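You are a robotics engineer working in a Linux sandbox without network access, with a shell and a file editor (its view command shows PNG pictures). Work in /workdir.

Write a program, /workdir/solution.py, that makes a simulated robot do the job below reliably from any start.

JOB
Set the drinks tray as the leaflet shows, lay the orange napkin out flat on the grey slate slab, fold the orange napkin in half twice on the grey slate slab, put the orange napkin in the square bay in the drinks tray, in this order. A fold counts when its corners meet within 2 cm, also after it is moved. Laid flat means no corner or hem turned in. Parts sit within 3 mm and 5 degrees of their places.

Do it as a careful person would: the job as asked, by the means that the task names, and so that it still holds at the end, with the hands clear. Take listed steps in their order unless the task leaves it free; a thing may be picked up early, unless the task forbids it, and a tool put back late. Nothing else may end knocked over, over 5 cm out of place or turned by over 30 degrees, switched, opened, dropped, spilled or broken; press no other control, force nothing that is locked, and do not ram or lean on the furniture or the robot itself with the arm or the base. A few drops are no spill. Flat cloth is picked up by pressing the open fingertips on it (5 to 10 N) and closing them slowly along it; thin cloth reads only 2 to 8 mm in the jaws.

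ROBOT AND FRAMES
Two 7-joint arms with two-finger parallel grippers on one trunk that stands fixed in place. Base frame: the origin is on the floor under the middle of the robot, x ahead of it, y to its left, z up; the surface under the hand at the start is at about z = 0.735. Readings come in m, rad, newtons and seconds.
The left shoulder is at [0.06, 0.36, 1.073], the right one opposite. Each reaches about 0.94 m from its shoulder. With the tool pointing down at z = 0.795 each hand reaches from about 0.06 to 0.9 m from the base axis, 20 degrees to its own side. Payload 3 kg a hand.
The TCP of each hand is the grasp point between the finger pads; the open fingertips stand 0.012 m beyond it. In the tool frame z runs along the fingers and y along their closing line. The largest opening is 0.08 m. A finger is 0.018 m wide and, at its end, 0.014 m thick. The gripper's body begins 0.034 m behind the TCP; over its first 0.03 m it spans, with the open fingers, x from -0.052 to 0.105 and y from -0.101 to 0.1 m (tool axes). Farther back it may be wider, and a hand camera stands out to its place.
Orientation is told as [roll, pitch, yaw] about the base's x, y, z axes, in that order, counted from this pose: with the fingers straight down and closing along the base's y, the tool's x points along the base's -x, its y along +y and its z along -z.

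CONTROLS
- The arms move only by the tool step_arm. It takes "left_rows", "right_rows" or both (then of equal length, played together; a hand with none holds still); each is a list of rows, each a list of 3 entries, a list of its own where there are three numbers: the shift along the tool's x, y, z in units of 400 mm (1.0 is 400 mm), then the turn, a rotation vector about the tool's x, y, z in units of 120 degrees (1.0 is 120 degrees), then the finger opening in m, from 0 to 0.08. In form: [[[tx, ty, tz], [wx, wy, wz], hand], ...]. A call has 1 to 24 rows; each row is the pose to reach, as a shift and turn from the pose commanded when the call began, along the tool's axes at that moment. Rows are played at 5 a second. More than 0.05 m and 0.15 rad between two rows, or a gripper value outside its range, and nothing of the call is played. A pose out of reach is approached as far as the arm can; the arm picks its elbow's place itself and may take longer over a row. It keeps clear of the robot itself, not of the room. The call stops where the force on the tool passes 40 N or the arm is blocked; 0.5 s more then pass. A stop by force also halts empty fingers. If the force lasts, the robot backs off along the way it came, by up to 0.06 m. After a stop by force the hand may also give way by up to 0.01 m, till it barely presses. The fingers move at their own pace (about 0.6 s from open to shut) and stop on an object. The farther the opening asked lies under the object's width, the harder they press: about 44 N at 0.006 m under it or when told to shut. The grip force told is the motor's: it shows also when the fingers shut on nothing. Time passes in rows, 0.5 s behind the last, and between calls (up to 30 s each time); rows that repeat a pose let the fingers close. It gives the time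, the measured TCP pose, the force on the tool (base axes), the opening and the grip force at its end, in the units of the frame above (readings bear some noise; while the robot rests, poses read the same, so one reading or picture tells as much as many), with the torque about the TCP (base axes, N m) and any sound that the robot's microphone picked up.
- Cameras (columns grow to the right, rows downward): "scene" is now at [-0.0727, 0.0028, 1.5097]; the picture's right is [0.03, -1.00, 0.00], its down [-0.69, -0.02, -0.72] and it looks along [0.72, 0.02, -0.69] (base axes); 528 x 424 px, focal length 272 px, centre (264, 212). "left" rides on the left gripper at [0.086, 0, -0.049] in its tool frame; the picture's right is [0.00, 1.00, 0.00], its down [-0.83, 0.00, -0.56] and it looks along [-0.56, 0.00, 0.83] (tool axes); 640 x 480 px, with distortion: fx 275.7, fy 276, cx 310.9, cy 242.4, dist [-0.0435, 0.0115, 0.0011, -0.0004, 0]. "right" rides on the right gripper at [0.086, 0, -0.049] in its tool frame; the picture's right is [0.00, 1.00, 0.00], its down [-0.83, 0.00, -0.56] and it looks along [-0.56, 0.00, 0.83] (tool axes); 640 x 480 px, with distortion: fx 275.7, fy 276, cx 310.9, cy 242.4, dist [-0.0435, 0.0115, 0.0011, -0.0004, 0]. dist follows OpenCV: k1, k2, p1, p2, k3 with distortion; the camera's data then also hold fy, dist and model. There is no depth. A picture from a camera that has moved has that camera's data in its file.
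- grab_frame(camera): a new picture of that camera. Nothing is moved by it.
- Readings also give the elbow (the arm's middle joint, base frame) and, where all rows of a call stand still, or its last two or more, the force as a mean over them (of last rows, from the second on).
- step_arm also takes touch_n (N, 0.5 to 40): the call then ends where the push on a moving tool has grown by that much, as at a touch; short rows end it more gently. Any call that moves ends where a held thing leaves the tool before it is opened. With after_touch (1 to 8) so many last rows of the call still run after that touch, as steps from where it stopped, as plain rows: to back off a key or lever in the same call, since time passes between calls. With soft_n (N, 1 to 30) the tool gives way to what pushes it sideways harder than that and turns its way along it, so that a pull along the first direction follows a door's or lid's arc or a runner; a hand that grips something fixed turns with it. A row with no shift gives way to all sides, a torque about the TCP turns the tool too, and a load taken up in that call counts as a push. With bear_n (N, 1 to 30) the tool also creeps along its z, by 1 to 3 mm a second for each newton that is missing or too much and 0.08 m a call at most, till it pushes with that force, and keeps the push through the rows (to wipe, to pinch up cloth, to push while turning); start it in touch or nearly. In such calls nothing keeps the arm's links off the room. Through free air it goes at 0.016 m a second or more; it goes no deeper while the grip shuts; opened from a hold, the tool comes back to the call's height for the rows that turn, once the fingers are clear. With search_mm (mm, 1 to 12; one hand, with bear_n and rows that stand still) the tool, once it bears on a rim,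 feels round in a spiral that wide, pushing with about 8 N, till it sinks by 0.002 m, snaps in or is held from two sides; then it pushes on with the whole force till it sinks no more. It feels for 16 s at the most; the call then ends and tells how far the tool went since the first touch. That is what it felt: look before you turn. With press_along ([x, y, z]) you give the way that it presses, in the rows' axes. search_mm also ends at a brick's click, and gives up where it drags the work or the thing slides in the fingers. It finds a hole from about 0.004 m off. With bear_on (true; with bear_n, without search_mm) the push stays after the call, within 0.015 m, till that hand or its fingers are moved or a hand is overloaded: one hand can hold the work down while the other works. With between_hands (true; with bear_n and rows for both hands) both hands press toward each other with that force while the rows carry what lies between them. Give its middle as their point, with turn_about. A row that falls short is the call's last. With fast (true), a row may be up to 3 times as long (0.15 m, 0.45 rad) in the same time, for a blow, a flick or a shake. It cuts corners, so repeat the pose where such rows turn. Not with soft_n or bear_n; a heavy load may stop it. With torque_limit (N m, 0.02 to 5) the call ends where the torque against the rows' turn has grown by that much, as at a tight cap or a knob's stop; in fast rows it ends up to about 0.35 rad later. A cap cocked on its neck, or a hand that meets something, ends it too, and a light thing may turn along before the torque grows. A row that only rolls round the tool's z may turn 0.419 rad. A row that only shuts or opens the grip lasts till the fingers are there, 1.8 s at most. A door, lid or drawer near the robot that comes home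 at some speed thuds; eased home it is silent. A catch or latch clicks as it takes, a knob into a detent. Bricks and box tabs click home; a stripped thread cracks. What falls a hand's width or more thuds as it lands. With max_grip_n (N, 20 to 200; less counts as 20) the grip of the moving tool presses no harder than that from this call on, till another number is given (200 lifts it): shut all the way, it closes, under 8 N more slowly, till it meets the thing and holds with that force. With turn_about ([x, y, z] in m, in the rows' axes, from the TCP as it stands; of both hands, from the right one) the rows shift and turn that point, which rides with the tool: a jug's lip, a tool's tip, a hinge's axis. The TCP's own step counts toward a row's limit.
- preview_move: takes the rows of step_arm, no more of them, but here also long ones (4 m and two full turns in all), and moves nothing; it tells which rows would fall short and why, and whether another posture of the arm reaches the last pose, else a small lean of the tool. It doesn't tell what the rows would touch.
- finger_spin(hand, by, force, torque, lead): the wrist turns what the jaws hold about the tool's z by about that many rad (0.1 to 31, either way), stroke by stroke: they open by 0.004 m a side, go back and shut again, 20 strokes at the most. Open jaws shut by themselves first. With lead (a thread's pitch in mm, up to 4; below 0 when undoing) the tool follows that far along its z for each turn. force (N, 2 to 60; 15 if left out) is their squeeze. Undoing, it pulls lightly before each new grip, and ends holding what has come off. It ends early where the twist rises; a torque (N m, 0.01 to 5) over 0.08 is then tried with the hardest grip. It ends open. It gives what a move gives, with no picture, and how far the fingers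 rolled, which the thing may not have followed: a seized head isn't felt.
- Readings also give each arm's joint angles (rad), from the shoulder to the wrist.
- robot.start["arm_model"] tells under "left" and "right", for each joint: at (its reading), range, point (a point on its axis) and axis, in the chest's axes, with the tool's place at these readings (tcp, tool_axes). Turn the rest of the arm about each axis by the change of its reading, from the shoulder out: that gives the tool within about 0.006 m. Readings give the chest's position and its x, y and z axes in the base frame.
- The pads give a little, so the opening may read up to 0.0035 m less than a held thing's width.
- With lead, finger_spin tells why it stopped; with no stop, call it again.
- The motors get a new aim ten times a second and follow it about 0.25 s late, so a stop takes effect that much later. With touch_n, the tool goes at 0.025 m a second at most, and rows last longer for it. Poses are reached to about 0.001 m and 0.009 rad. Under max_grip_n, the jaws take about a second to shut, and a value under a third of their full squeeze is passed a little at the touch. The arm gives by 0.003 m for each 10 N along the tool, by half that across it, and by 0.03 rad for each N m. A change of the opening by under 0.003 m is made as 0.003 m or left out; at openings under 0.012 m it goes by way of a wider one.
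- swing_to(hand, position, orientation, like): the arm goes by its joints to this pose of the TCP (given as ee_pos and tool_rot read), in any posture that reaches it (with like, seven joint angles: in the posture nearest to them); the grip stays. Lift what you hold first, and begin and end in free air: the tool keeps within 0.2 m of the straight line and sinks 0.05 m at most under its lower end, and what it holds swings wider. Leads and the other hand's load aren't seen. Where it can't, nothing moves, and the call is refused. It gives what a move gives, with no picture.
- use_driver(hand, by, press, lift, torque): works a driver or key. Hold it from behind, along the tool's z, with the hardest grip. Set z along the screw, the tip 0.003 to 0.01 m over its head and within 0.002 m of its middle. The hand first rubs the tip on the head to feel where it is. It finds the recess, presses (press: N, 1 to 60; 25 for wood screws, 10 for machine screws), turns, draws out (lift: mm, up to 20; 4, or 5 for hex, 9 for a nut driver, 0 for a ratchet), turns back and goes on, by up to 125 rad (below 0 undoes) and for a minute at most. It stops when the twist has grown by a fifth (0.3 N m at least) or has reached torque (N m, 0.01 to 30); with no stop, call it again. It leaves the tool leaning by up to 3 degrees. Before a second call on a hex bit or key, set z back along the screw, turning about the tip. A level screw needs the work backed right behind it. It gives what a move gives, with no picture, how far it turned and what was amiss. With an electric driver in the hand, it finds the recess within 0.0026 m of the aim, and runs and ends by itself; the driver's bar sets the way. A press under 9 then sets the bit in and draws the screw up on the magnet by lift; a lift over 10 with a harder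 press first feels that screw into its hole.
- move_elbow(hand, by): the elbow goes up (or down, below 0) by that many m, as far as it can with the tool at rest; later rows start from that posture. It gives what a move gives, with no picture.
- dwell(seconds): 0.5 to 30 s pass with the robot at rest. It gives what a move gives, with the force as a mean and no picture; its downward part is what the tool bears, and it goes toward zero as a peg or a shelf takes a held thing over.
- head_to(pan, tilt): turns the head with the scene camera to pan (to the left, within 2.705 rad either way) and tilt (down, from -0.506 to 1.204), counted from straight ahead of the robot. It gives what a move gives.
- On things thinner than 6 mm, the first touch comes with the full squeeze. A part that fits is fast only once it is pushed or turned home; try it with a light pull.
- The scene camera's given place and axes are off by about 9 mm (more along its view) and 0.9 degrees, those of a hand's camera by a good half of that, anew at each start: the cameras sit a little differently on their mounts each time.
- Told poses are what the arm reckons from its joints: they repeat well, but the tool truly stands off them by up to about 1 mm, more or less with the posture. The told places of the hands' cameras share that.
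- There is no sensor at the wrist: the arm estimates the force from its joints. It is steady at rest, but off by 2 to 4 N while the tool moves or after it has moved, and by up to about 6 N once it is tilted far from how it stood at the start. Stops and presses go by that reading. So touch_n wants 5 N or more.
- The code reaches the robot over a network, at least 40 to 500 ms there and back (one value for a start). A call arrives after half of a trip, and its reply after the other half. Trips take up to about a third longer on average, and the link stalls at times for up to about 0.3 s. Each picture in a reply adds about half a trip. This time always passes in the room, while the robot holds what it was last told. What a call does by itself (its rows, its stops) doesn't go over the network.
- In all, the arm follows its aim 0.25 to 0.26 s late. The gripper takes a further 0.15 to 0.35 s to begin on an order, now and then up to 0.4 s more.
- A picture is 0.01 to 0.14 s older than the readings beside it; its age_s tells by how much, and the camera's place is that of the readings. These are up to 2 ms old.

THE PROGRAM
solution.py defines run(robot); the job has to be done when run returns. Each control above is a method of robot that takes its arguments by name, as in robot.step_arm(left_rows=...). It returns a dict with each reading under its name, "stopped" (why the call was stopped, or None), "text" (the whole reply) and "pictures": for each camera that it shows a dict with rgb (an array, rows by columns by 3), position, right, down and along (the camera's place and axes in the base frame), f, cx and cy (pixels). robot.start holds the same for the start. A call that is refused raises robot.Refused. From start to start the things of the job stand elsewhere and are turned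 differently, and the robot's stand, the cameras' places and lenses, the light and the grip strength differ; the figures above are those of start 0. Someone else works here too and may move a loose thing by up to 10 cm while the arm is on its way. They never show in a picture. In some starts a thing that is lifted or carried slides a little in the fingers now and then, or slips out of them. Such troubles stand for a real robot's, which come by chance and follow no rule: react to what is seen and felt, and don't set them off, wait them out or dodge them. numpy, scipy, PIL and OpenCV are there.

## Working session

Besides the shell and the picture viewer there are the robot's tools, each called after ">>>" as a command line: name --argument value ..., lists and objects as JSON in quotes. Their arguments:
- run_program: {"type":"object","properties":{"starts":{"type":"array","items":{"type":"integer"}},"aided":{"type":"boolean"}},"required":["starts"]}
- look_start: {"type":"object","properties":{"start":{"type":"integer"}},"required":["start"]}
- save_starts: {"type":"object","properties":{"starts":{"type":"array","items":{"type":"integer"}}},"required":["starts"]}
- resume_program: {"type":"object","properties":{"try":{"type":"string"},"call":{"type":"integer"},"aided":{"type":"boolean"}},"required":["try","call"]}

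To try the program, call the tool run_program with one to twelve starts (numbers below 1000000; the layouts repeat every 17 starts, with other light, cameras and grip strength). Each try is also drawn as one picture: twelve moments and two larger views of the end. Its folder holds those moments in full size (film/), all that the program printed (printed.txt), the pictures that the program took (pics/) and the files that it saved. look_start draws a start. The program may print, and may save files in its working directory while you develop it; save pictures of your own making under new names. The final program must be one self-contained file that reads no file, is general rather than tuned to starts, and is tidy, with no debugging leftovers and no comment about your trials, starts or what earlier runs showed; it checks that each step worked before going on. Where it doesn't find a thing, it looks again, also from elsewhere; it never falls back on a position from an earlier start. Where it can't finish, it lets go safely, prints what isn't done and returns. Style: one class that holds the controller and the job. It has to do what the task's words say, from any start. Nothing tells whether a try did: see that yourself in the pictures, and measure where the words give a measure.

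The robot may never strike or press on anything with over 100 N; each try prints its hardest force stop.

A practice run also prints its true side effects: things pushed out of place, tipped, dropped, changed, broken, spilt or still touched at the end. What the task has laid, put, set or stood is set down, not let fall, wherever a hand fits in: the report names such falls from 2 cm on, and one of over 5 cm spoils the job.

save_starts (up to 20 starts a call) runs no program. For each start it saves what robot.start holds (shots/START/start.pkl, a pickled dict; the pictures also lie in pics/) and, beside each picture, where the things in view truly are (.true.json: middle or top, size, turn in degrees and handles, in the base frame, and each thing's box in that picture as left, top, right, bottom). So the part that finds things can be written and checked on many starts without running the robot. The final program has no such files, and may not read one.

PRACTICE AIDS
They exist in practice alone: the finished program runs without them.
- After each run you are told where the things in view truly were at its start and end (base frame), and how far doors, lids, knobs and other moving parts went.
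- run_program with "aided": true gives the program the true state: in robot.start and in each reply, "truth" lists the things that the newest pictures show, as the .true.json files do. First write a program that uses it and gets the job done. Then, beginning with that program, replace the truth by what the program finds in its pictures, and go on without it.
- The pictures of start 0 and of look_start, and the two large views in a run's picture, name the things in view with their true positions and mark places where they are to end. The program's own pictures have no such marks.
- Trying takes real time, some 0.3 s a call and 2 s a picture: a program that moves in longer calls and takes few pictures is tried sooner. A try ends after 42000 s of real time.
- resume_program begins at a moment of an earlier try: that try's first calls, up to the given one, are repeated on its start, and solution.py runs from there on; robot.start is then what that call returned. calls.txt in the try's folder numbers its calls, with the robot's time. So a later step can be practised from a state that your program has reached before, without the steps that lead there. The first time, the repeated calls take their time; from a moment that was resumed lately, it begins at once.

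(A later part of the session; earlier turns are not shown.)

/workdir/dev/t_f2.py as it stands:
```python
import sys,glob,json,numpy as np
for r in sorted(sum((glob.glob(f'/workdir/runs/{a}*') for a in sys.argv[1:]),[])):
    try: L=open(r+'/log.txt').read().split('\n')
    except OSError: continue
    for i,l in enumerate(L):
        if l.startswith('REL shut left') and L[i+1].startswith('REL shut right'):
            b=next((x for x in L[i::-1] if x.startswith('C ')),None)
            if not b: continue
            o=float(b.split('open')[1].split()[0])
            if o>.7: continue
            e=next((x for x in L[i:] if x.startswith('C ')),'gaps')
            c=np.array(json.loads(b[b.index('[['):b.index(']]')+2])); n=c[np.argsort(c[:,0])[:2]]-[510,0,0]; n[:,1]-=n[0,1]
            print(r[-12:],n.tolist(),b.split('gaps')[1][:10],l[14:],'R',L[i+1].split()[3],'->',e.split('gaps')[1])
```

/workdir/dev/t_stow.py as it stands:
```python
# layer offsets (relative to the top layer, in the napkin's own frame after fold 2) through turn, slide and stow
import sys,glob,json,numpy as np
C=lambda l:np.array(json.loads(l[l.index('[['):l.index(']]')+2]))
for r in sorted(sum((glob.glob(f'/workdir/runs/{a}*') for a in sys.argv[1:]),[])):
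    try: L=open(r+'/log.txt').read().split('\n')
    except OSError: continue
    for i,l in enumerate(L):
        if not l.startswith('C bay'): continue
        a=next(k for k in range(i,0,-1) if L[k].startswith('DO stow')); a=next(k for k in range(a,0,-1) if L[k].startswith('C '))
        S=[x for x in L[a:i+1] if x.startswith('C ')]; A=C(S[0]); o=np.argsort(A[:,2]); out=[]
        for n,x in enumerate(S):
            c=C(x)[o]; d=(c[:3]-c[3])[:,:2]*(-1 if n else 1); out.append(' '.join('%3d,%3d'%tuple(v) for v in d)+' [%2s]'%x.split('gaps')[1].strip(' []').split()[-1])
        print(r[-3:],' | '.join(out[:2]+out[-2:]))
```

```bash
cd /workdir; cat dev/pv.py dev/crop.py dev/t_sheet.py | cut -c1-250; ls runs/049_start149/09[3-9]* runs/049_start149/film; sed -n '/^    def survey_napkin/,/^    def see_round/p' dev/p8_cloth.py
```

```text
# pv.py cols mm/px files: sharpened plan views round the napkin with true corners
exec(open('/workdir/dev/off.py').read())
ims=[]
for f in sys.argv[3:]:
    j,v=full(f); T=truth([v],'napkin')[0]; C=np.array(T['corners']+T['own_corners']); m=float(sys.argv[2])/1000
    P=j.grid(C[:,:2].min(0)-0.025,C[:,:2].max(0)+0.025,m)[::-1,::-1]; c=j.plan_view(v,at(P,C[:,2].min()+0.002))[0]
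    im=label(c+1.2*(c-cv2.GaussianBlur(c,(0,0),3)),f.split('/')[-2].replace('start','')+'/'+os.path.basename(f)[:3])
    for q in T['own_corners']: cv2.circle(im,tuple(((P[0,0]-q[:2])/m)[::-1].round().astype(int).tolist()),2,(0,0,255),-1)
    ims.append(im)
save(ims,int(sys.argv[1]))
# usage: crop.py cols scale x0 y0 x1 y1 files...
exec(open('/workdir/dev/off.py').read())
c,sc=int(sys.argv[1]),float(sys.argv[2]); x0,y0,x1,y1=map(int,sys.argv[3:7])
save([label(cv2.resize(pickle.load(open(f,'rb'))['pic']['rgb'][y0:y1,x0:x1],None,fx=sc,fy=sc,interpolation=cv2.INTER_CUBIC if sc>1 else cv2.INTER_AREA),f.split('start')[1][:-4]) for f in sys.argv[7:]],c)
# t_sheet.py run:from:to: small plan views of the slab with pinch marks and true corners
exec(open('/workdir/dev/off.py').read())
ims=[]; m=.0028
for spec in sys.argv[1:]:
    r,a,b=spec.split(':')
    for f in G(r+'/*.pkl'):
        n=int(os.path.basename(f)[:3])
        if not int(a)<=n<=int(b) or 'hang' in f or 'low' in f or 'study' in f: continue
        j,v=full(f); st=pickle.load(open(os.path.dirname(f)+'/state.pk','rb'))
        P=j.grid((.49,st['slab'][0,1]-.07),(.89,st['slab'][1,1]+.03),m)[::-1,::-1]; c,seen=j.plan_view(v,at(P,TABLE+.004))
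        im=label(c*(.4+.6*seen[...,None]),r[-3:]+'/'+os.path.basename(f)[:-4]); px=lambda q:tuple(((P[0,0]-q[:2])/m)[::-1].round().astype(int).tolist())
        for T in truth([v],'napkin') if v.truth else []:
            for q in T['own_corners']: cv2.circle(im,px(q),2,(0,0,255),-1)
        for p,q in v.d.get('marks',[]): cv2.line(im,px(p),px(q),(0,255,0),2)
        ims.append(im)
save(ims,8)
runs/049_start149/093mid.pkl
runs/049_start149/094low.pkl
runs/049_start149/095mid.pkl
runs/049_start149/096low.pkl
runs/049_start149/097hang.pkl
runs/049_start149/098mid.pkl
runs/049_start149/099top.pkl

runs/049_start149/film:
00_0s.png
01_32s.png
02_74s.png
03_108s.png
04_173s.png
05_218s.png
06_322s.png
07_409s.png
08_567s.png
09_705s.png
10_905s.png
11_989s.png
    def survey_napkin(self):
        for shift in ((-0.03, 0.0), (-0.06, -0.12), (-0.06, 0.1)):
            napkin = self.see_napkin(self.view_from_above(self.stage + shift))
            if napkin:
                return napkin
        raise Mishap("the napkin is not on the slab")

    def find_napkin(self):
        """The napkin on the slab, brought back there if it lies in the bay or before the tray."""
        with contextlib.suppress(Mishap):
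            return self.survey_napkin()
        front = np.array([self.edge + 0.08, self.tray[1]])
        for middle in (self.on_tray(BAY_MIDDLE), front + (0, 0.1), front - (0, 0.12)):
            hand = "left" if middle[1] > -0.05 else "right"
            napkin = self.see_round(hand, middle)
            grips = [(spot, self.footing(hand, spot, YAWS[::6], 0.06))
                     for spot in (napkin.centre, *(napkin.centre + napkin.points) / 2)] if napkin else []
            for spot, axes in [grip for grip in grips if grip[1] is not None][:1]:
                self.hover(hand, spot, axes, 0.06)
                self.pinch(hand, spot, axes)
                self.carry({hand: [(stop, 0.38, self.yaw_of(hand)) for stop in (spot, (front[0], spot[1]), self.right_place())]})
                self.put_down()
                return self.survey_napkin()
        raise Unfinished("the napkin is nowhere within reach")

    def look_down(self, hand, middle):
        self.make_room_for(hand)
        axes = attitude(0.0, 0.2)
        self.travel(hand, *self.within_reach(hand, at(middle - (0.06, 0.0), TABLE + 0.26) - axes @ EYE, axes), 0.08)
        return self.look(hand)

    def see_round(self, hand, middle):
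```

```bash
cd /workdir; for r in runs/04[139]_*; do awk -v r=$r '/^H0/{h=$0; getline a; if (a ~ /^SHOT/) {getline b; print substr(r,6), h, b, substr(a,index(a,"[["),75)}}' $r/log.txt; done | cut -c1-130 | sort -k3 | head -70
```

```text
043_start133 H0.20 H0.19 [[696, 450, 176], [629, 433, 247], [638, 227, 237], [627, 280, 251]] sides 
043_start133 H0.20 H0.20 [[695, 450, 176], [629, 433, 247], [638, 227, 237], [627, 280, 251]] sides 
041_start123 H0.25 H0.26 [[673, 439, 255], [666, 385, 44], [660, 404, 285], [658, 196, 282]] sides [
041_start123 H0.26 H0.26 [[674, 439, 255], [663, 379, 43], [660, 404, 285], [658, 196, 282]] sides [
043_start140 H0.44 H0.43 [[652, 335, 67], [653, 188, 202], [660, 241, 141], [658, 447, 276]] sides [
043_start140 H0.44 H0.44 [[652, 335, 67], [653, 188, 202], [660, 241, 141], [658, 447, 276]] sides [
041_start129 H0.47 H0.47 [[658, 199, 276], [659, 429, 287], [689, 428, 37], [747, 275, 108]] sides [
041_start129 H0.48 H0.50 [[658, 199, 276], [659, 429, 287], [684, 430, 36], [745, 256, 107]] sides [
041_start129 H0.53 H0.51 [[660, 195, 276], [650, 419, 284], [745, 409, 62], [644, 226, 60]] sides [2
043_start133 H0.54 H0.53 [[657, 194, 298], [654, 229, 116], [692, 406, 49], [658, 439, 279]] sides [
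043_start133 H0.54 H0.53 [[657, 194, 298], [656, 227, 115], [691, 406, 49], [658, 439, 279]] sides [
041_start123 H0.55 H0.54 [[657, 420, 287], [679, 396, 60], [640, 213, 70], [658, 200, 288]] sides [2
041_start129 H0.53 H0.54 [[660, 195, 276], [650, 419, 284], [742, 398, 62], [636, 225, 61]] sides [2
041_start123 H0.54 H0.55 [[657, 420, 287], [677, 396, 59], [640, 215, 71], [658, 200, 288]] sides [2
041_start126 H0.64 L0.52 [[489, 394, -74], [465, 178, 14], [610, 203, 14], [694, 418, 1]] sides [220
041_start126 H0.61 L0.52 [[495, 397, -75], [465, 170, 13], [611, 191, 15], [693, 419, 1]] sides [213
043_start138 H0.57 L0.53 [[676, 378, 3], [489, 372, -78], [498, 145, -36], [616, 163, 1]] sides [223
041_start121 H0.64 L0.56 [[622, 189, 6], [469, 150, -6], [506, 355, -69], [694, 359, 1]] sides [185.
049_start149 H0.73 L0.58 [[641, 85, 1], [689, 342, 6], [514, 362, -76], [455, 115, -57]] sides [197.
041_start121 H0.78 L0.58 [[673, 158, 15], [476, 147, -18], [510, 346, -87], [658, 412, 3]] sides [25
041_start121 H0.78 L0.60 [[636, 129, 17], [456, 146, 4], [502, 355, -70], [691, 366, 1]] sides [244.
049_start151 H0.63 L0.60 [[644, 151, 1], [465, 197, 12], [518, 413, -72], [694, 410, 1]] sides [264.
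041_start123 H0.59 L0.61 [[493, 420, -76], [464, 185, 4], [662, 175, 16], [687, 426, 1]] sides [209.
041_start121 H0.78 L0.61 [[651, 151, 14], [465, 143, -1], [512, 365, -68], [692, 391, 1]] sides [244
043_start135 H0.70 L0.62 [[654, 167, 1], [465, 189, -1], [504, 428, -73], [696, 430, 1]] sides [266.
043_start133 H0.75 L0.63 [[465, 187, -1], [682, 223, 1], [657, 461, 22], [512, 413, -84]] sides [245
043_start133 H0.68 L0.63 [[466, 205, 11], [473, 408, -81], [651, 462, 1], [700, 263, 13]] sides [241
049_start145 H0.70 L0.63 [[696, 484, 2], [661, 228, 16], [465, 226, 1], [496, 444, -72]] sides [217.
049_start152 H0.68 L0.64 [[476, 437, -54], [465, 199, 13], [657, 150, 1], [707, 410, 5]] sides [240.
049_start147 H0.69 L0.64 [[677, 177, 1], [466, 185, 10], [503, 414, -77], [689, 441, 1]] sides [264.
041_start123 H0.68 L0.65 [[467, 432, -65], [680, 430, 1], [679, 214, 1], [464, 188, 13]] sides [256.
049_start143 H0.83 L0.65 [[494, 396, -80], [464, 177, 8], [674, 149, 1], [685, 408, 1]] sides [208. 
041_start121 H0.90 L0.67 [[463, 370, -76], [663, 400, 13], [699, 154, 1], [465, 134, 1]] sides [248.
043_start133 H0.81 L0.67 [[465, 179, 3], [687, 217, 1], [674, 465, 13], [505, 411, -78]] sides [249.
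041_start126 H0.73 L0.67 [[471, 404, -69], [464, 175, -8], [704, 167, 2], [694, 425, 5]] sides [236.
049_start144 H0.79 L0.67 [[492, 459, -77], [467, 223, -3], [694, 219, 1], [691, 477, 3]] sides [215.
041_start123 H0.68 L0.67 [[493, 430, -70], [678, 420, 2], [679, 196, 1], [465, 189, 15]] sides [257.
041_start126 H0.73 L0.67 [[693, 432, 11], [519, 396, -60], [463, 161, -1], [703, 173, 1]] sides [259
041_start129 H0.69 L0.68 [[464, 206, -1], [482, 435, -78], [682, 472, 18], [661, 248, 1]] sides [201
043_start133 H0.81 L0.68 [[465, 186, 7], [688, 209, 1], [683, 451, 21], [515, 419, -63]] sides [248.
041_start128 H0.80 L0.68 [[504, 455, -73], [465, 220, -2], [701, 220, 2], [695, 477, 7]] sides [208.
041_start118 H0.86 L0.69 [[474, 433, -68], [465, 197, -1], [704, 204, 10], [692, 458, 1]] sides [230
043_start138 H0.89 L0.69 [[677, 415, 3], [474, 369, -68], [466, 132, -1], [687, 181, 1]] sides [234.
043_start141 H0.65 L0.69 [[686, 194, 7], [704, 455, 1], [501, 458, -64], [464, 232, -33]] sides [229
049_start153 H0.84 L0.69 [[700, 221, 1], [465, 218, 3], [499, 452, -73], [694, 482, 1]] sides [261. 
041_start118 H0.83 L0.69 [[703, 199, 1], [466, 181, 1], [508, 426, -70], [691, 459, 2]] sides [260. 
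043_start133 H0.84 L0.70 [[465, 184, 0], [691, 209, 1], [684, 454, 21], [517, 422, -63]] sides [252.
043_start138 H0.82 L0.70 [[466, 135, -4], [504, 362, -61], [701, 383, 19], [669, 170, 17]] sides [20
041_start124 H0.88 L0.70 [[466, 207, 2], [704, 230, 13], [694, 486, 1], [515, 444, -67]] sides [252.
041_start124 H0.87 L0.70 [[466, 217, 0], [497, 452, -73], [696, 490, 1], [701, 229, 5]] sides [235. 
043_start140 H0.80 L0.70 [[481, 436, -55], [463, 198, -1], [691, 181, 1], [686, 440, 16]] sides [217
041_start119 H0.70 L0.70 [[494, 460, -80], [465, 218, 12], [718, 239, 1], [638, 476, 1]] sides [166.
043_start131 H0.85 L0.70 [[502, 345, -75], [466, 104, 5], [700, 115, 13], [692, 373, 1]] sides [207.
041_start129 H0.73 L0.70 [[695, 460, 2], [514, 415, -67], [448, 190, -17], [672, 234, 14]] sides [22
041_start129 H0.75 L0.70 [[695, 466, 1], [514, 429, -71], [464, 192, 0], [668, 245, 12]] sides [223.
043_start134 H0.81 L0.70 [[704, 194, 1], [467, 186, 15], [483, 433, -62], [702, 452, 1]] sides [258.
043_start133 H0.83 L0.71 [[465, 182, 0], [689, 207, 1], [688, 457, 13], [516, 421, -66]] sides [253.
041_start121 H0.88 L0.71 [[466, 138, -1], [688, 162, 9], [684, 416, 12], [488, 375, -74]] sides [249
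043_start139 H0.83 L0.71 [[493, 443, -76], [465, 210, -5], [695, 216, 19], [690, 467, 12]] sides [21
049_start145 H0.69 L0.71 [[493, 449, -74], [465, 215, 0], [705, 213, 4], [695, 473, 1]] sides [217. 
049_start146 H0.69 L0.71 [[499, 429, -75], [448, 199, -19], [702, 200, 4], [692, 458, 1]] sides [209
043_start140 H0.81 L0.71 [[682, 451, 16], [499, 415, -69], [463, 182, -1], [697, 204, 14]] sides [24
043_start138 H0.85 L0.71 [[694, 406, 3], [485, 377, -62], [467, 131, -1], [673, 180, 1]] sides [227.
041_start120 H0.88 L0.71 [[700, 197, 5], [466, 192, 10], [508, 423, -72], [691, 458, 1]] sides [261.
043_start134 H0.81 L0.72 [[460, 167, -12], [722, 187, 1], [697, 445, 9], [479, 394, -60]] sides [233
041_start128 H0.84 L0.72 [[466, 212, -4], [705, 221, 1], [702, 480, 12], [498, 456, -58]] sides [252
049_start148 H0.86 L0.72 [[505, 344, -75], [465, 102, -2], [701, 111, 1], [693, 371, 7]] sides [207.
043_start140 H0.81 L0.72 [[684, 454, 17], [512, 423, -65], [464, 185, 0], [697, 205, 14]] sides [249
041_start129 H0.78 L0.72 [[696, 464, 2], [518, 428, -71], [464, 192, -1], [671, 238, 15]] sides [228
041_start129 H0.79 L0.72 [[696, 465, 2], [515, 430, -71], [465, 191, 0], [672, 239, 16]] sides [228.
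```

```bash
cd /workdir; sed -n '/^SHOT 120/,$p' runs/049_start147/log.txt | grep -v "changed by as\|^SWING" | cut -c1-200 | head -60; python3 dev/pv.py 4 0.8 runs/049_start147/{120,121,126,128,129,134,137,145}*.pkl 2>&1 | tail -3
```

```text
SHOT 120 top 743.2 open 0.95 top 0.745 [[566, 191, 1], [578, 449, 1], [835, 429, 1], [823, 166, 1]] sides [258. 258. 258. 263.]
NAP 1.01 [1 1 1 1] [257 260 256 256]
DO fold 120 743.2
DO draw_hem 120 743.2
SHOT 121 top 759.2 open 0.94 top 0.745 [[501, 166, -1], [498, 424, -23], [741, 433, 1], [760, 173, 1]] sides [259. 259. 244. 261.]
NAP 0.92 [1 1 1 1] [246 258 228 254]
C 121 [[501, 166, -1], [498, 424, -23], [741, 433, 1], [760, 173, 1]] top 10 open 0.94 gaps [244 259 259 261 359 364]
NOTE [0.5025 0.4854] 0.510499999999999
  !left [-0.4 -3.5  0.6] 796.2 1230.6 [0.504, 0.4065, 0.7526] [0.642, -0.002, -1.567] [-0.2, -2.0, 0.5] 0.0081 0.1 stopped in row 7 (left hand): the held thing left the tool; the comman []
SHOT 122 study 803.9 open 0.94 top 0.754 [[498, 170, 19], [506, 430, 6], [738, 435, 1], [751, 174, 1]] sides [254. 260. 232. 261.]
REL shut left 2.4 [[20, -1, 2]]
REL shut right 1.8 [[11, 0, 18]]
SHOT 123 mid 809.4 open 0.54 top 0.852 [[550, 167, 116], [556, 426, 103], [669, 428, 1], [674, 167, 1]] sides [169. 259. 152. 261.]
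SHOT 124 mid 809.4 open 0.55 top 0.852 [[550, 167, 116], [556, 426, 103], [669, 428, 1], [674, 167, 1]] sides [169. 259. 152. 261.]
REL apex left 2.1 [[20, -2, 1]]
REL apex right 1.8 [[11, 0, 18]]
SHOT 125 study 814.1 open 0.5 top 0.761 [[650, 164, 25], [643, 434, 11], [677, 430, 1], [677, 167, 1]] sides [ 36. 270.  36. 263.]
REL down left 2.1 [[19, -1, 2], [15, 33, -8]]
REL down right 1.8 [[11, 0, 18], [15, 27, -6]]
SHOT 126 top 855.8 open 0.51 top 0.753 [[673, 168, 3], [665, 432, 18], [677, 429, 1], [676, 167, 1]] sides [  4. 265.  21. 262.]
NAP 0.53 [1 1 1 1] [131 257 130 266]
C 126 [[673, 168, 3], [665, 432, 18], [677, 429, 1], [676, 167, 1]] top 18 open 0.51 gaps [  4  21 261 262 265 266]
NOTE [ 0.0011 -0.0031  0.0003] 0.0078 [np.float64(0.0039), np.float64(0.0144)]
DO turn_napkin 126 855.8
SHOT 127 top 877.8 open 0.52 top 0.753 [[823, 378, 4], [559, 370, 18], [562, 382, 1], [825, 381, 1]] sides [  5. 264.  21. 263.]
NAP 0.53 [1 1 1 0] [266 130 259 128]
C 127 [[823, 378, 4], [559, 370, 18], [562, 382, 1], [825, 381, 1]] top 18 open 0.52 gaps [  5  21 261 263 264 267]
SHOT 128 top 895.8 open 0.49 top 0.753 [[818, 296, 4], [557, 282, 18], [559, 294, 1], [820, 299, 1]] sides [  5. 262.  21. 261.]
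NAP 0.53 [1 1 1 0] [266 131 257 130]
C 128 [[818, 296, 4], [557, 282, 18], [559, 294, 1], [820, 299, 1]] top 18 open 0.49 gaps [  5  21 259 261 262 264]
DO fold 128 895.8
DO draw_hem 128 895.8
SHOT 129 top 911.8 open 0.51 top 0.751 [[750, 306, 4], [485, 282, 15], [495, 296, -14], [752, 308, 1]] sides [  4. 266.  34. 258.]
NAP 0.48 [1 1 1 1] [239 130 237 127]
C 129 [[750, 306, 4], [485, 282, 15], [495, 296, -14], [752, 308, 1]] top 16 open 0.51 gaps [  4  34 256 258 266 269]
NOTE [0.4881 0.4939] 0.510499999999999
SHOT 130 study 951.7 open 0.5 top 0.765 [[743, 304, 4], [492, 298, 30], [497, 297, 20], [748, 304, 1]] sides [  6. 252.  11. 252.]
REL shut left 2.7 [[7, 2, 30], [8, 0, 19]]
REL shut right 2.4 []
SHOT 131 mid 957.2 open 0.29 top 0.865 [[659, 320, 4], [555, 291, 130], [554, 291, 121], [664, 320, 1]] sides [  6. 166.   9. 165.]
SHOT 132 mid 957.2 open 0.29 top 0.865 [[659, 320, 4], [555, 291, 130], [554, 291, 121], [664, 320, 1]] sides [  6. 166.   9. 165.]
REL apex left 2.4 [[7, 1, 29], [8, 0, 20]]
REL apex right 2.4 []
SHOT 133 study 961.8 open 0.25 top 0.773 [[665, 320, 3], [643, 310, 38], [642, 310, 28], [668, 320, 1]] sides [ 4. 43. 10. 39.]
REL down left 2.4 [[18, 24, -4], [6, 1, 30], [8, 0, 20], [18, 27, -6]]
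REL down right 2.4 []
SHOT 134 top 1004.1 open 0.27 top 0.755 [[665, 320, 2], [679, 308, 2], [664, 310, 15], [668, 320, 1]] sides [ 3. 18. 20. 18.]
NAP 0.28 [1 0 0 1] [123 141 128 134]
C 134 [[665, 320, 2], [679, 308, 2], [664, 310, 15], [668, 320, 1]] top 20 open 0.27 gaps [ 3 16 16 18 18 20]
NOTE [-0.007   0.0105 -0.0023] 0.0115 [np.float64(0.0186)]
DO stow 134 1004.1
SHOT 135 findbay 1007.4 open 0.27 top 0.755 [[665, 320, 2], [679, 308, 2], [664, 310, 15], [668, 320, 1]] sides [ 3. 18. 20. 18.]
   tray 135 [-0.   0.8  0.3] [0.94]
DO turn_napkin 135 1007.4
SHOT 136 top 1029.0 open 0.26 top 0.755 [[567, 249, 2], [555, 262, 2], [571, 258, 15], [564, 249, 1]] sides [ 3. 18. 21. 18.]
NAP 0.28 [0 1 1 1] [124 134 126 140]
C 136 [[567, 249, 2], [555, 262, 2], [571, 258, 15], [564, 249, 1]] top 20 open 0.26 gaps [ 3 16 16 18 18 21]
DO draw_hem 136 1029.0
SHOT 137 top 1044.9 open 0.26 top 0.755 [[491, 246, -5], [481, 259, -13], [489, 255, 7], [492, 246, -13]] sides [ 8. 18. 22. 22.]
NAP 0.21 [1 1 1 1] [ 95 135  98 138]
```

View /workdir/v/a.png

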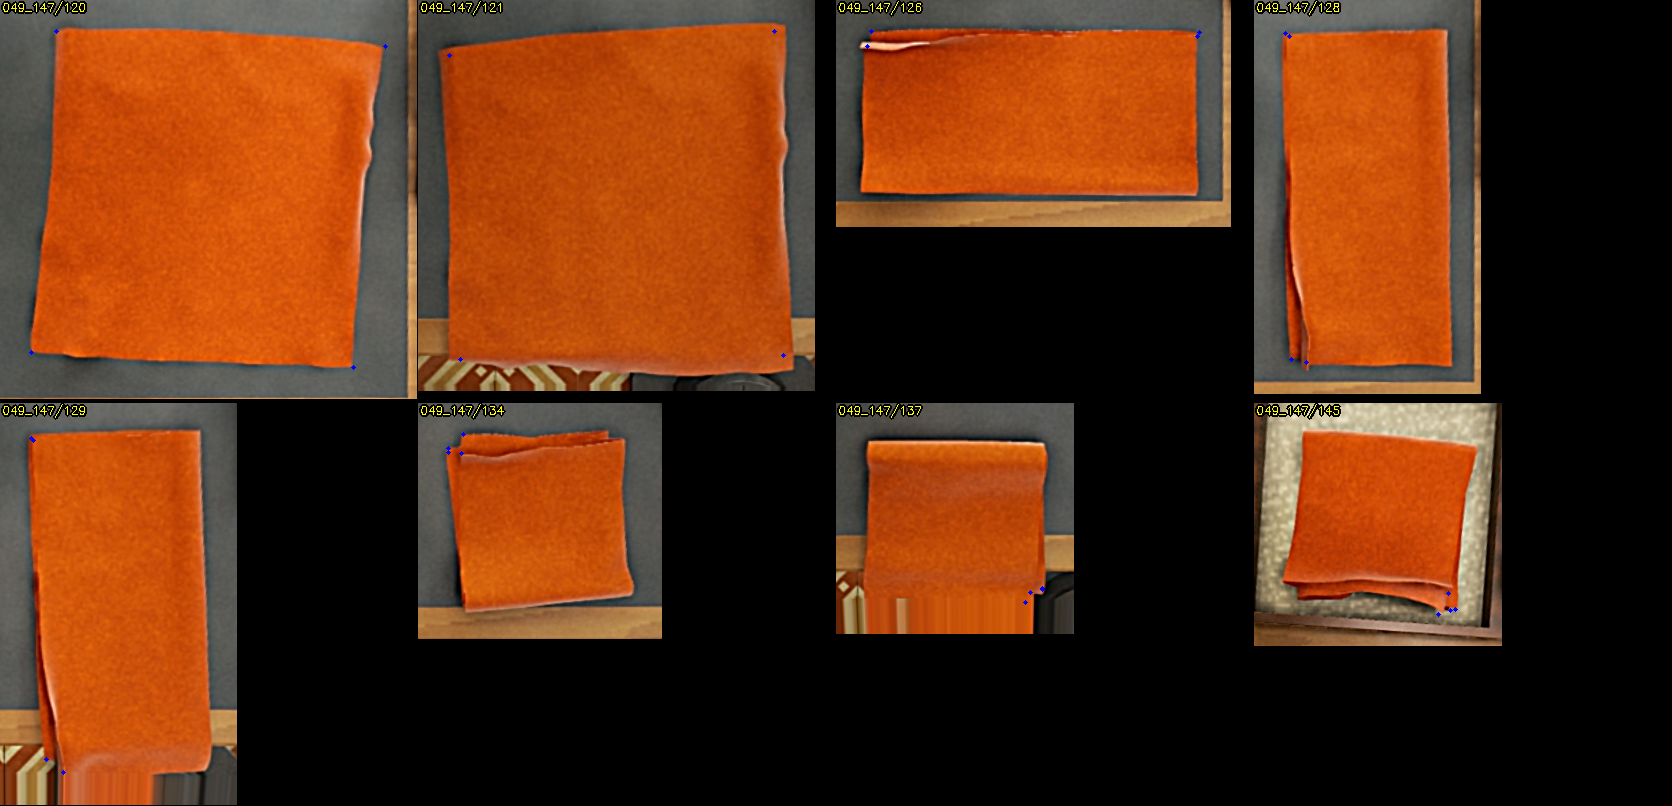

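```bash
cd /workdir; cat dev/xf.py | cut -c1-260; python3 dev/t_free.py 1 049 2>&1 | cut -c1-200 | head -30;  python3 dev/t_f2.py 049 2>&1 | cut -c1-200 | head -30; python3 dev/t_stow.py 049 2>&1 | cut -c1-200 | head -30
```

```text
class XF(XP):
    def rel(s,m,cams=None):
        s.study(sorted(s.pinching)[:1] if cams is None else cams); C=s.corners()
        for h in sorted(s.pinching):
            p,a=s.pose(h); R=(C-p-0.012*a[:,2])@a*[1,SIDE[h],-1]*1e3
            print('REL',m,h,round(s.width(h)*1e3,1),[r.round().astype(int).tolist() for r in R if length(r)<70])
    def pairs(s,m):
        C=s.corners(); print('C',m,np.round((C-[0,0,TABLE])*1e3).astype(int).tolist(),'top',round((s.nap()['top_z']-TABLE)*1e3),'open',s.nap()['lies_open'],'gaps',np.sort(np.round(length(C[:,None]-C[None])[np.triu_indices(4,1)]*1e3).astype(int)))
    def survey_napkin(s):
        n=super().survey_napkin()
        if s.steps_done>1: s.pairs(s.n)
        return n
    def see_round(s,*a):
        s.tag='bay'; n=super().see_round(*a)
        if n: print(f'NAP {n.share:.2f}',n.whole.astype(int),np.round(length(n.sides)*1e3).astype(int)); s.pairs('bay')
        return n
def traced(name):
    def f(s,*a,**k):
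        print('DO',name,s.n,s.state['time_s']); return getattr(XP,name)(s,*a,**k)
    setattr(XF,name,f)
for name in 'open_out take_near_corners lay_out draw_hem fold stow turn_napkin'.split(): traced(name)
def quiet(name):
    g=getattr(XF,name)
    def f(s,*a):
        try: g(s,*a)
        except (IndexError,KeyError,TypeError): print('no truth',a[0])
    setattr(XF,name,f)
quiet('rel'); quiet('pairs')
def swing_arm(s,h,p,a,q=None):
    r=XP.swing_arm(s,h,p,a,q); print('SWING',h,r,np.round(p,2),q is not None,np.round(s.state[h+'_joint angles'],2),np.round((s.pose(h)[0]-p)*1e3),s.state['stopped']); return r
XF.swing_arm=swing_arm
def hanging_share(s):
    n=s.ntop; s.tag='hang'; r=XP.hanging_share(s); s.tag='mid'; s.ntop=n; print(f'H{r:.2f}'); return r
XF.hanging_share=hanging_share
def leave(s):
    n=XP.leave_to_right_hand(s); print(f'L{n.share:.2f}' if n else 'L-'); return n
XF.leave_to_right_hand=leave
traced('wipe_corners'); traced('hang_over_edge')
def outermost(s,n,m):
    c=XP.outermost(s,n,m); d=length(c.point-s.pose('left' if 'left' in s.pinching else 'right')[0][:2])
    try: e='~%d'%(1e3*length(s.corners()[:,:2]-c.point).min())
    except Exception: e=''
    print('OUT','t' if 'left' in s.pinching else 'c','%d'%(1e3*d)+e); return c
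XF.outermost=outermost
143 | u   4 dep 18, 18 err  -6,  7 | u  -3 dep 21,  7 err   1,  7
144 | u   4 dep 19, 12 err  -4, -2 | u   0 dep 21, 10 err  -3, -4
145 | u   1 dep 22, 10 err   1,-11 | u  -3 dep 16, 32 err -16, -7
145 | u   1 dep 18, 10 err  -5, -5 | u  -6 dep 24, 15 err   4, -5
146 | u   9 dep  2, 19 err  -8,  4 | u   0 dep 19, 10 err  -7, -2
147 | u -10 dep  2, 20 err -12,  3 | u  -5 dep 18, 11 err  -3,  1
148 | u   2 dep 18, 13 err  -3,  6 | u  -2 dep 25, 13 err  -4,  4
151 | u   0 dep 22, 13 err   4,  1 | u   1 dep 24, 15 err  -4, -3
152 | u   1 dep 18, 15 err   0, -2 | u  -2 dep 23, 11 err  -3, -7
153 | u   2 dep -4, 19 err -10,  5 | u -15 dep 28, -4 err  13,  7
049 0 10 err [-4.3  0.6] [4.8 5.4] vs u [ 0.19 -4.56] 4.7 corr dep 0.84 u sd 4.5
049 1 10 err [-2.2 -0.9] [7.1 5.1] vs u [-1.19 -6.35] 4.8 corr dep 0.79 u sd 4.4
049_start143 [[-25, 0, -5], [-11, 7, -13]]  [ 10  18  2.6 [[10, 0, 22], [2, 0, 29]] R 2.3 ->  [ 4 12 14 17 18 20]
049_start144 [[-19, 0, -7], [-18, -3, 1]]  [  9  12  2.2 [[13, 0, 21], [14, 0, 23]] R 2.2 ->  [ 4  5  6  7  8 10]
049_start145 [[-20, 0, -3], [-15, -5, -1]]  [  5   7  2.2 [[14, 0, 22], [10, 1, 18]] R 2.2 ->  [ 5  5  9  9 10 10]
049_start146 [[-22, 0, -3], [-20, 8, -7]]  [  7   9  2.4 [[5, 0, 23], [10, -1, 23]] R 2.4 ->  [ 5  5  6  9 11 14]
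049_start147 [[-25, 0, 15], [-15, 14, -14]]  [  4  34  2.7 [[7, 2, 30], [8, 0, 19]] R 2.4 ->  [ 3 16 16 18 18 20]
049_start148 [[-18, 0, -7], [-12, 3, -7]]  [  7   8  2.9 [[16, 0, 16], [11, 0, 24]] R 2.3 ->  [ 3  5  5  8 11 13]
049_start151 [[-19, 0, -1], [-15, -4, -10]]  [  5  11  2.3 [[8, 1, 21], [10, 0, 24]] R 2.3 ->  [1 3 4 6 7 7]
049_start152 [[-20, 0, -8], [-18, 0, -3]]  [  5   7  2.2 [[14, 0, 22], [12, 0, 22]] R 2.2 ->  [2 4 5 6 6 7]
049_start153 [[-26, 0, 14], [-21, 14, -6]]  [ 18  25  2.4 [[12, 0, 26], [14, 0, 21]] R 2.2 ->  [ 6  9 10 12 16 18]
143   3,  6  -1,  6  15, -6 [20] |   3,  6  -1,  6  14, -7 [20] |   3,  6  -1,  6  15, -7 [21] |   7,  4   6,  3  14,-10 [18]
144  -4,  3   2,  3   0, -1 [10] |  -3,  4   3,  3   0, -1 [10] |  -4,  3   2,  3   0, -1 [11] |   2,  2   7,  3   1, -1 [ 9]
145  -3,  2   2,  4  -1, -4 [10] |  -1,  2   4,  4   0, -4 [10] |  -3,  2   2,  4   0, -3 [13] |   1,  2   7,  2   0, -3 [ 9]
146   2, -3  -2,  5  -3, 10 [14] |   1, -4   0,  5   0,  9 [13] |   2, -4   0,  4   0,  8 [12] |   4, -3   7,  4   4,  9 [12]
147   4, 10   1, 10  15, -2 [20] |   7,  9   4,  9  16, -4 [21] |  -3,  9  -2,  9   8, -4 [22] |  14,  1  13,  5  17, -8 [27]
148  10,  0  12, -4   8, -2 [13] |  12, -2  12, -6   9, -3 [14] |   3, -1  12, -6   9, -2 [17] |   9, -1  10, -6   8, -3 [12]
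151   5,  3   7,  0   6,  1 [ 7] |   6,  1   7, -2   6,  0 [ 7] |   6,  2   8, -1   6,  1 [ 8] |   7,  2   9,  0   7,  1 [ 9]
152  -4,  2   2,  3   2,  1 [ 7] |  -3,  3   3,  3   2,  1 [ 6] |  -4,  4   2,  4   1,  2 [ 9] |   2,  1   7,  3   5,  0 [ 9]
153   4,-12   7, -4   0,  5 [18] |   5,-16   7, -5   2,  2 [19] |   1,-16   6, -5   1,  2 [22] |   3,-17   7, -6   5,  0 [19]
```

```bash
cd /workdir; for s in 153 143 145; do echo == $s; sed -n '/^DO fold/,$p' runs/049_start$s/log.txt | grep "^C \|^REL\|^NOTE" | cut -c1-170 | head -24; done; python3 dev/pv.py 5 0.9 runs/049_start153/{090,091,096,099,104}*.pkl runs/049_start143/{091,092,097,100,105}*.pkl  runs/049_start145/{097,098,103}*.pkl 2>&1 | tail -3
```

```text
== 153
C 91 [[745, 198, 1], [503, 195, -17], [501, 456, -15], [753, 458, 1]] top 6 open 0.93 gaps [243 253 260 261 355 363]
NOTE [0.4957 0.4941] 0.5109999999999989
REL shut left 2.2 [[19, 0, -4]]
REL shut right 1.9 [[-4, -12, 28]]
REL apex left 2.2 [[18, -1, -3]]
REL apex right 1.9 [[-5, -12, 28]]
REL down left 2.2 [[19, 0, -2], [9, 30, -7]]
REL down right 1.9 [[13, 24, -12], [-4, -11, 28]]
C 96 [[666, 190, 1], [679, 197, 14], [675, 455, 14], [685, 450, 1]] top 16 open 0.49 gaps [ 17  20 253 258 261 265]
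NOTE [-0.0003 -0.0068  0.0027] 0.0084 [np.float64(0.0019), np.float64(0.0148)]
C 97 [[822, 391, 1], [816, 404, 14], [557, 404, 14], [562, 414, 1]] top 16 open 0.49 gaps [ 17  19 255 259 261 266]
C 98 [[821, 315, 1], [815, 325, 14], [557, 318, 14], [562, 329, 1]] top 16 open 0.48 gaps [ 17  18 253 258 259 264]
C 99 [[753, 318, 1], [746, 328, 14], [484, 313, 14], [489, 327, -6]] top 17 open 0.49 gaps [ 18  25 258 262 264 269]
NOTE [0.4878 0.4938] 0.5109999999999989
REL shut left 2.4 [[12, 0, 26], [14, 0, 21]]
REL shut right 2.2 []
REL apex left 2.4 [[12, 0, 26], [15, 0, 21]]
REL apex right 2.2 []
REL down left 3.1 [[4, 30, -10], [15, 20, 8], [12, 0, 25], [14, -1, 22]]
REL down right 2.2 []
C 104 [[687, 318, 1], [683, 335, 6], [690, 326, 4], [683, 330, 10]] top 16 open 0.26 gaps [ 6  9 10 12 16 18]
NOTE [-0.0052  0.0099 -0.0049] 0.0076 [np.float64(0.0135)]
C 106 [[562, 295, 1], [565, 277, 5], [560, 284, 4], [567, 279, 10]] top 18 open 0.26 gaps [ 6  9 10 12 19 19]
C 107 [[564, 248, 1], [567, 230, 5], [562, 237, 5], [569, 233, 10]] top 18 open 0.27 gaps [ 6  9  9 12 18 19]
== 143
C 92 [[755, 401, 1], [491, 409, -1], [494, 149, -5], [753, 145, 1]] top 8 open 0.96 gaps [256 259 260 264 363 372]
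NOTE [0.4943 0.4915] 0.509999999999999
REL shut left 1.8 [[18, 0, 18]]
REL shut right 1.8 [[7, -1, 21]]
REL apex left 1.8 [[18, 0, 17]]
REL apex right 1.8 [[7, -1, 21]]
REL down left 1.8 [[8, 28, -8], [18, 0, 18]]
REL down right 1.8 [[6, 0, 21], [13, 29, -6]]
C 97 [[686, 403, 1], [680, 410, 4], [680, 151, 7], [679, 144, 1]] top 15 open 0.5 gaps [  9  10 252 259 259 266]
NOTE [-0.0017  0.0043 -0.001 ] 0.0068 [np.float64(0.0039), np.float64(0.0171)]
C 98 [[564, 368, 1], [557, 361, 3], [816, 357, 7], [823, 356, 1]] top 14 open 0.5 gaps [  9  10 252 259 259 266]
C 99 [[562, 289, 1], [555, 282, 3], [813, 287, 7], [821, 286, 1]] top 14 open 0.5 gaps [ 10  10 251 258 259 266]
C 100 [[499, 288, -13], [485, 281, -5], [747, 297, 7], [755, 296, 1]] top 14 open 0.51 gaps [ 10  18 249 257 263 270]
NOTE [0.488  0.4982] 0.509999999999999
REL shut left 2.6 [[10, 0, 22], [2, 0, 29]]
REL shut right 2.3 []
REL apex left 2.3 [[9, -1, 22], [3, 0, 28]]
REL apex right 2.1 []
REL down left 2.3 [[10, 0, 23], [3, 1, 29], [14, 23, -1], [16, 28, -8]]
REL down right 2.1 []
C 105 [[669, 311, 13], [684, 305, 7], [668, 317, 3], [672, 317, 1]] top 18 open 0.27 gaps [ 4 12 14 17 18 20]
NOTE [-0.0035 -0.0026  0.0074] 0.0117 [np.float64(0.0188)]
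C 107 [[574, 224, 13], [560, 231, 8], [575, 218, 3], [571, 218, 1]] top 18 open 0.27 gaps [ 4 12 14 16 18 20]
C 108 [[505, 228, 14], [490, 235, 4], [506, 222, 3], [502, 222, 0]] top 18 open 0.27 gaps [ 5 13 16 18 19 21]
== 145
C 98 [[492, 453, -7], [505, 197, -15], [748, 193, 4], [755, 452, 1]] top 10 open 0.94 gaps [244 256 259 263 357 365]
NOTE [0.4903 0.4913] 0.510499999999999
REL shut left 1.9 [[10, 0, 22]]
REL shut right 1.9 [[32, -3, 16]]
REL apex left 1.9 [[9, 1, 22]]
REL apex right 1.9 [[29, -10, 14]]
REL down left 1.9 [[9, 0, 21], [14, 28, -8]]
REL down right 1.9 [[21, -12, 14], [21, 32, -10]]
C 103 [[682, 435, 1], [662, 179, 15], [678, 186, 4], [681, 446, 1]] top 15 open 0.5 gaps [ 11  21 249 257 260 268]
NOTE [ 0.0011 -0.0035  0.004 ] 0.0151 [np.float64(0.0225), np.float64(0.002)]
C 114 [[755, 464, 3], [744, 209, 16], [491, 198, 10], [490, 448, 4]] top 16 open 0.95 gaps [250 253 256 265 349 375]
NOTE [0.4859 0.4949] 0.510499999999999
REL shut left 1.9 [[10, 1, 18]]
REL shut right 1.9 [[15, 0, 24]]
REL apex left 1.9 [[11, 0, 19]]
REL apex right 1.9 [[15, 0, 24]]
REL down left 1.9 [[12, 31, -6], [11, 0, 18]]
REL down right 1.9 [[7, 25, 5], [14, 0, 24]]
C 119 [[688, 464, 1], [678, 204, 9], [682, 199, 10], [683, 459, 3]] top 12 open 0.51 gaps [  6   7 255 260 260 265]
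NOTE [-0.0016  0.0045  0.004 ] 0.0054 [np.float64(0.0019), np.float64(0.0057)]
C 120 [[555, 412, 1], [817, 398, 9], [822, 401, 10], [560, 406, 3]] top 12 open 0.5 gaps [  6   8 257 262 262 267]
C 121 [[556, 326, 1], [816, 323, 9], [821, 326, 10], [561, 320, 3]] top 12 open 0.5 gaps [  6   8 255 260 260 265]
C 122 [[490, 327, -3], [753, 320, 9], [757, 323, 10], [495, 322, -1]] top 12 open 0.51 gaps [  5   7 258 262 263 267]
NOTE [0.4893 0.4937] 0.510499999999999
```

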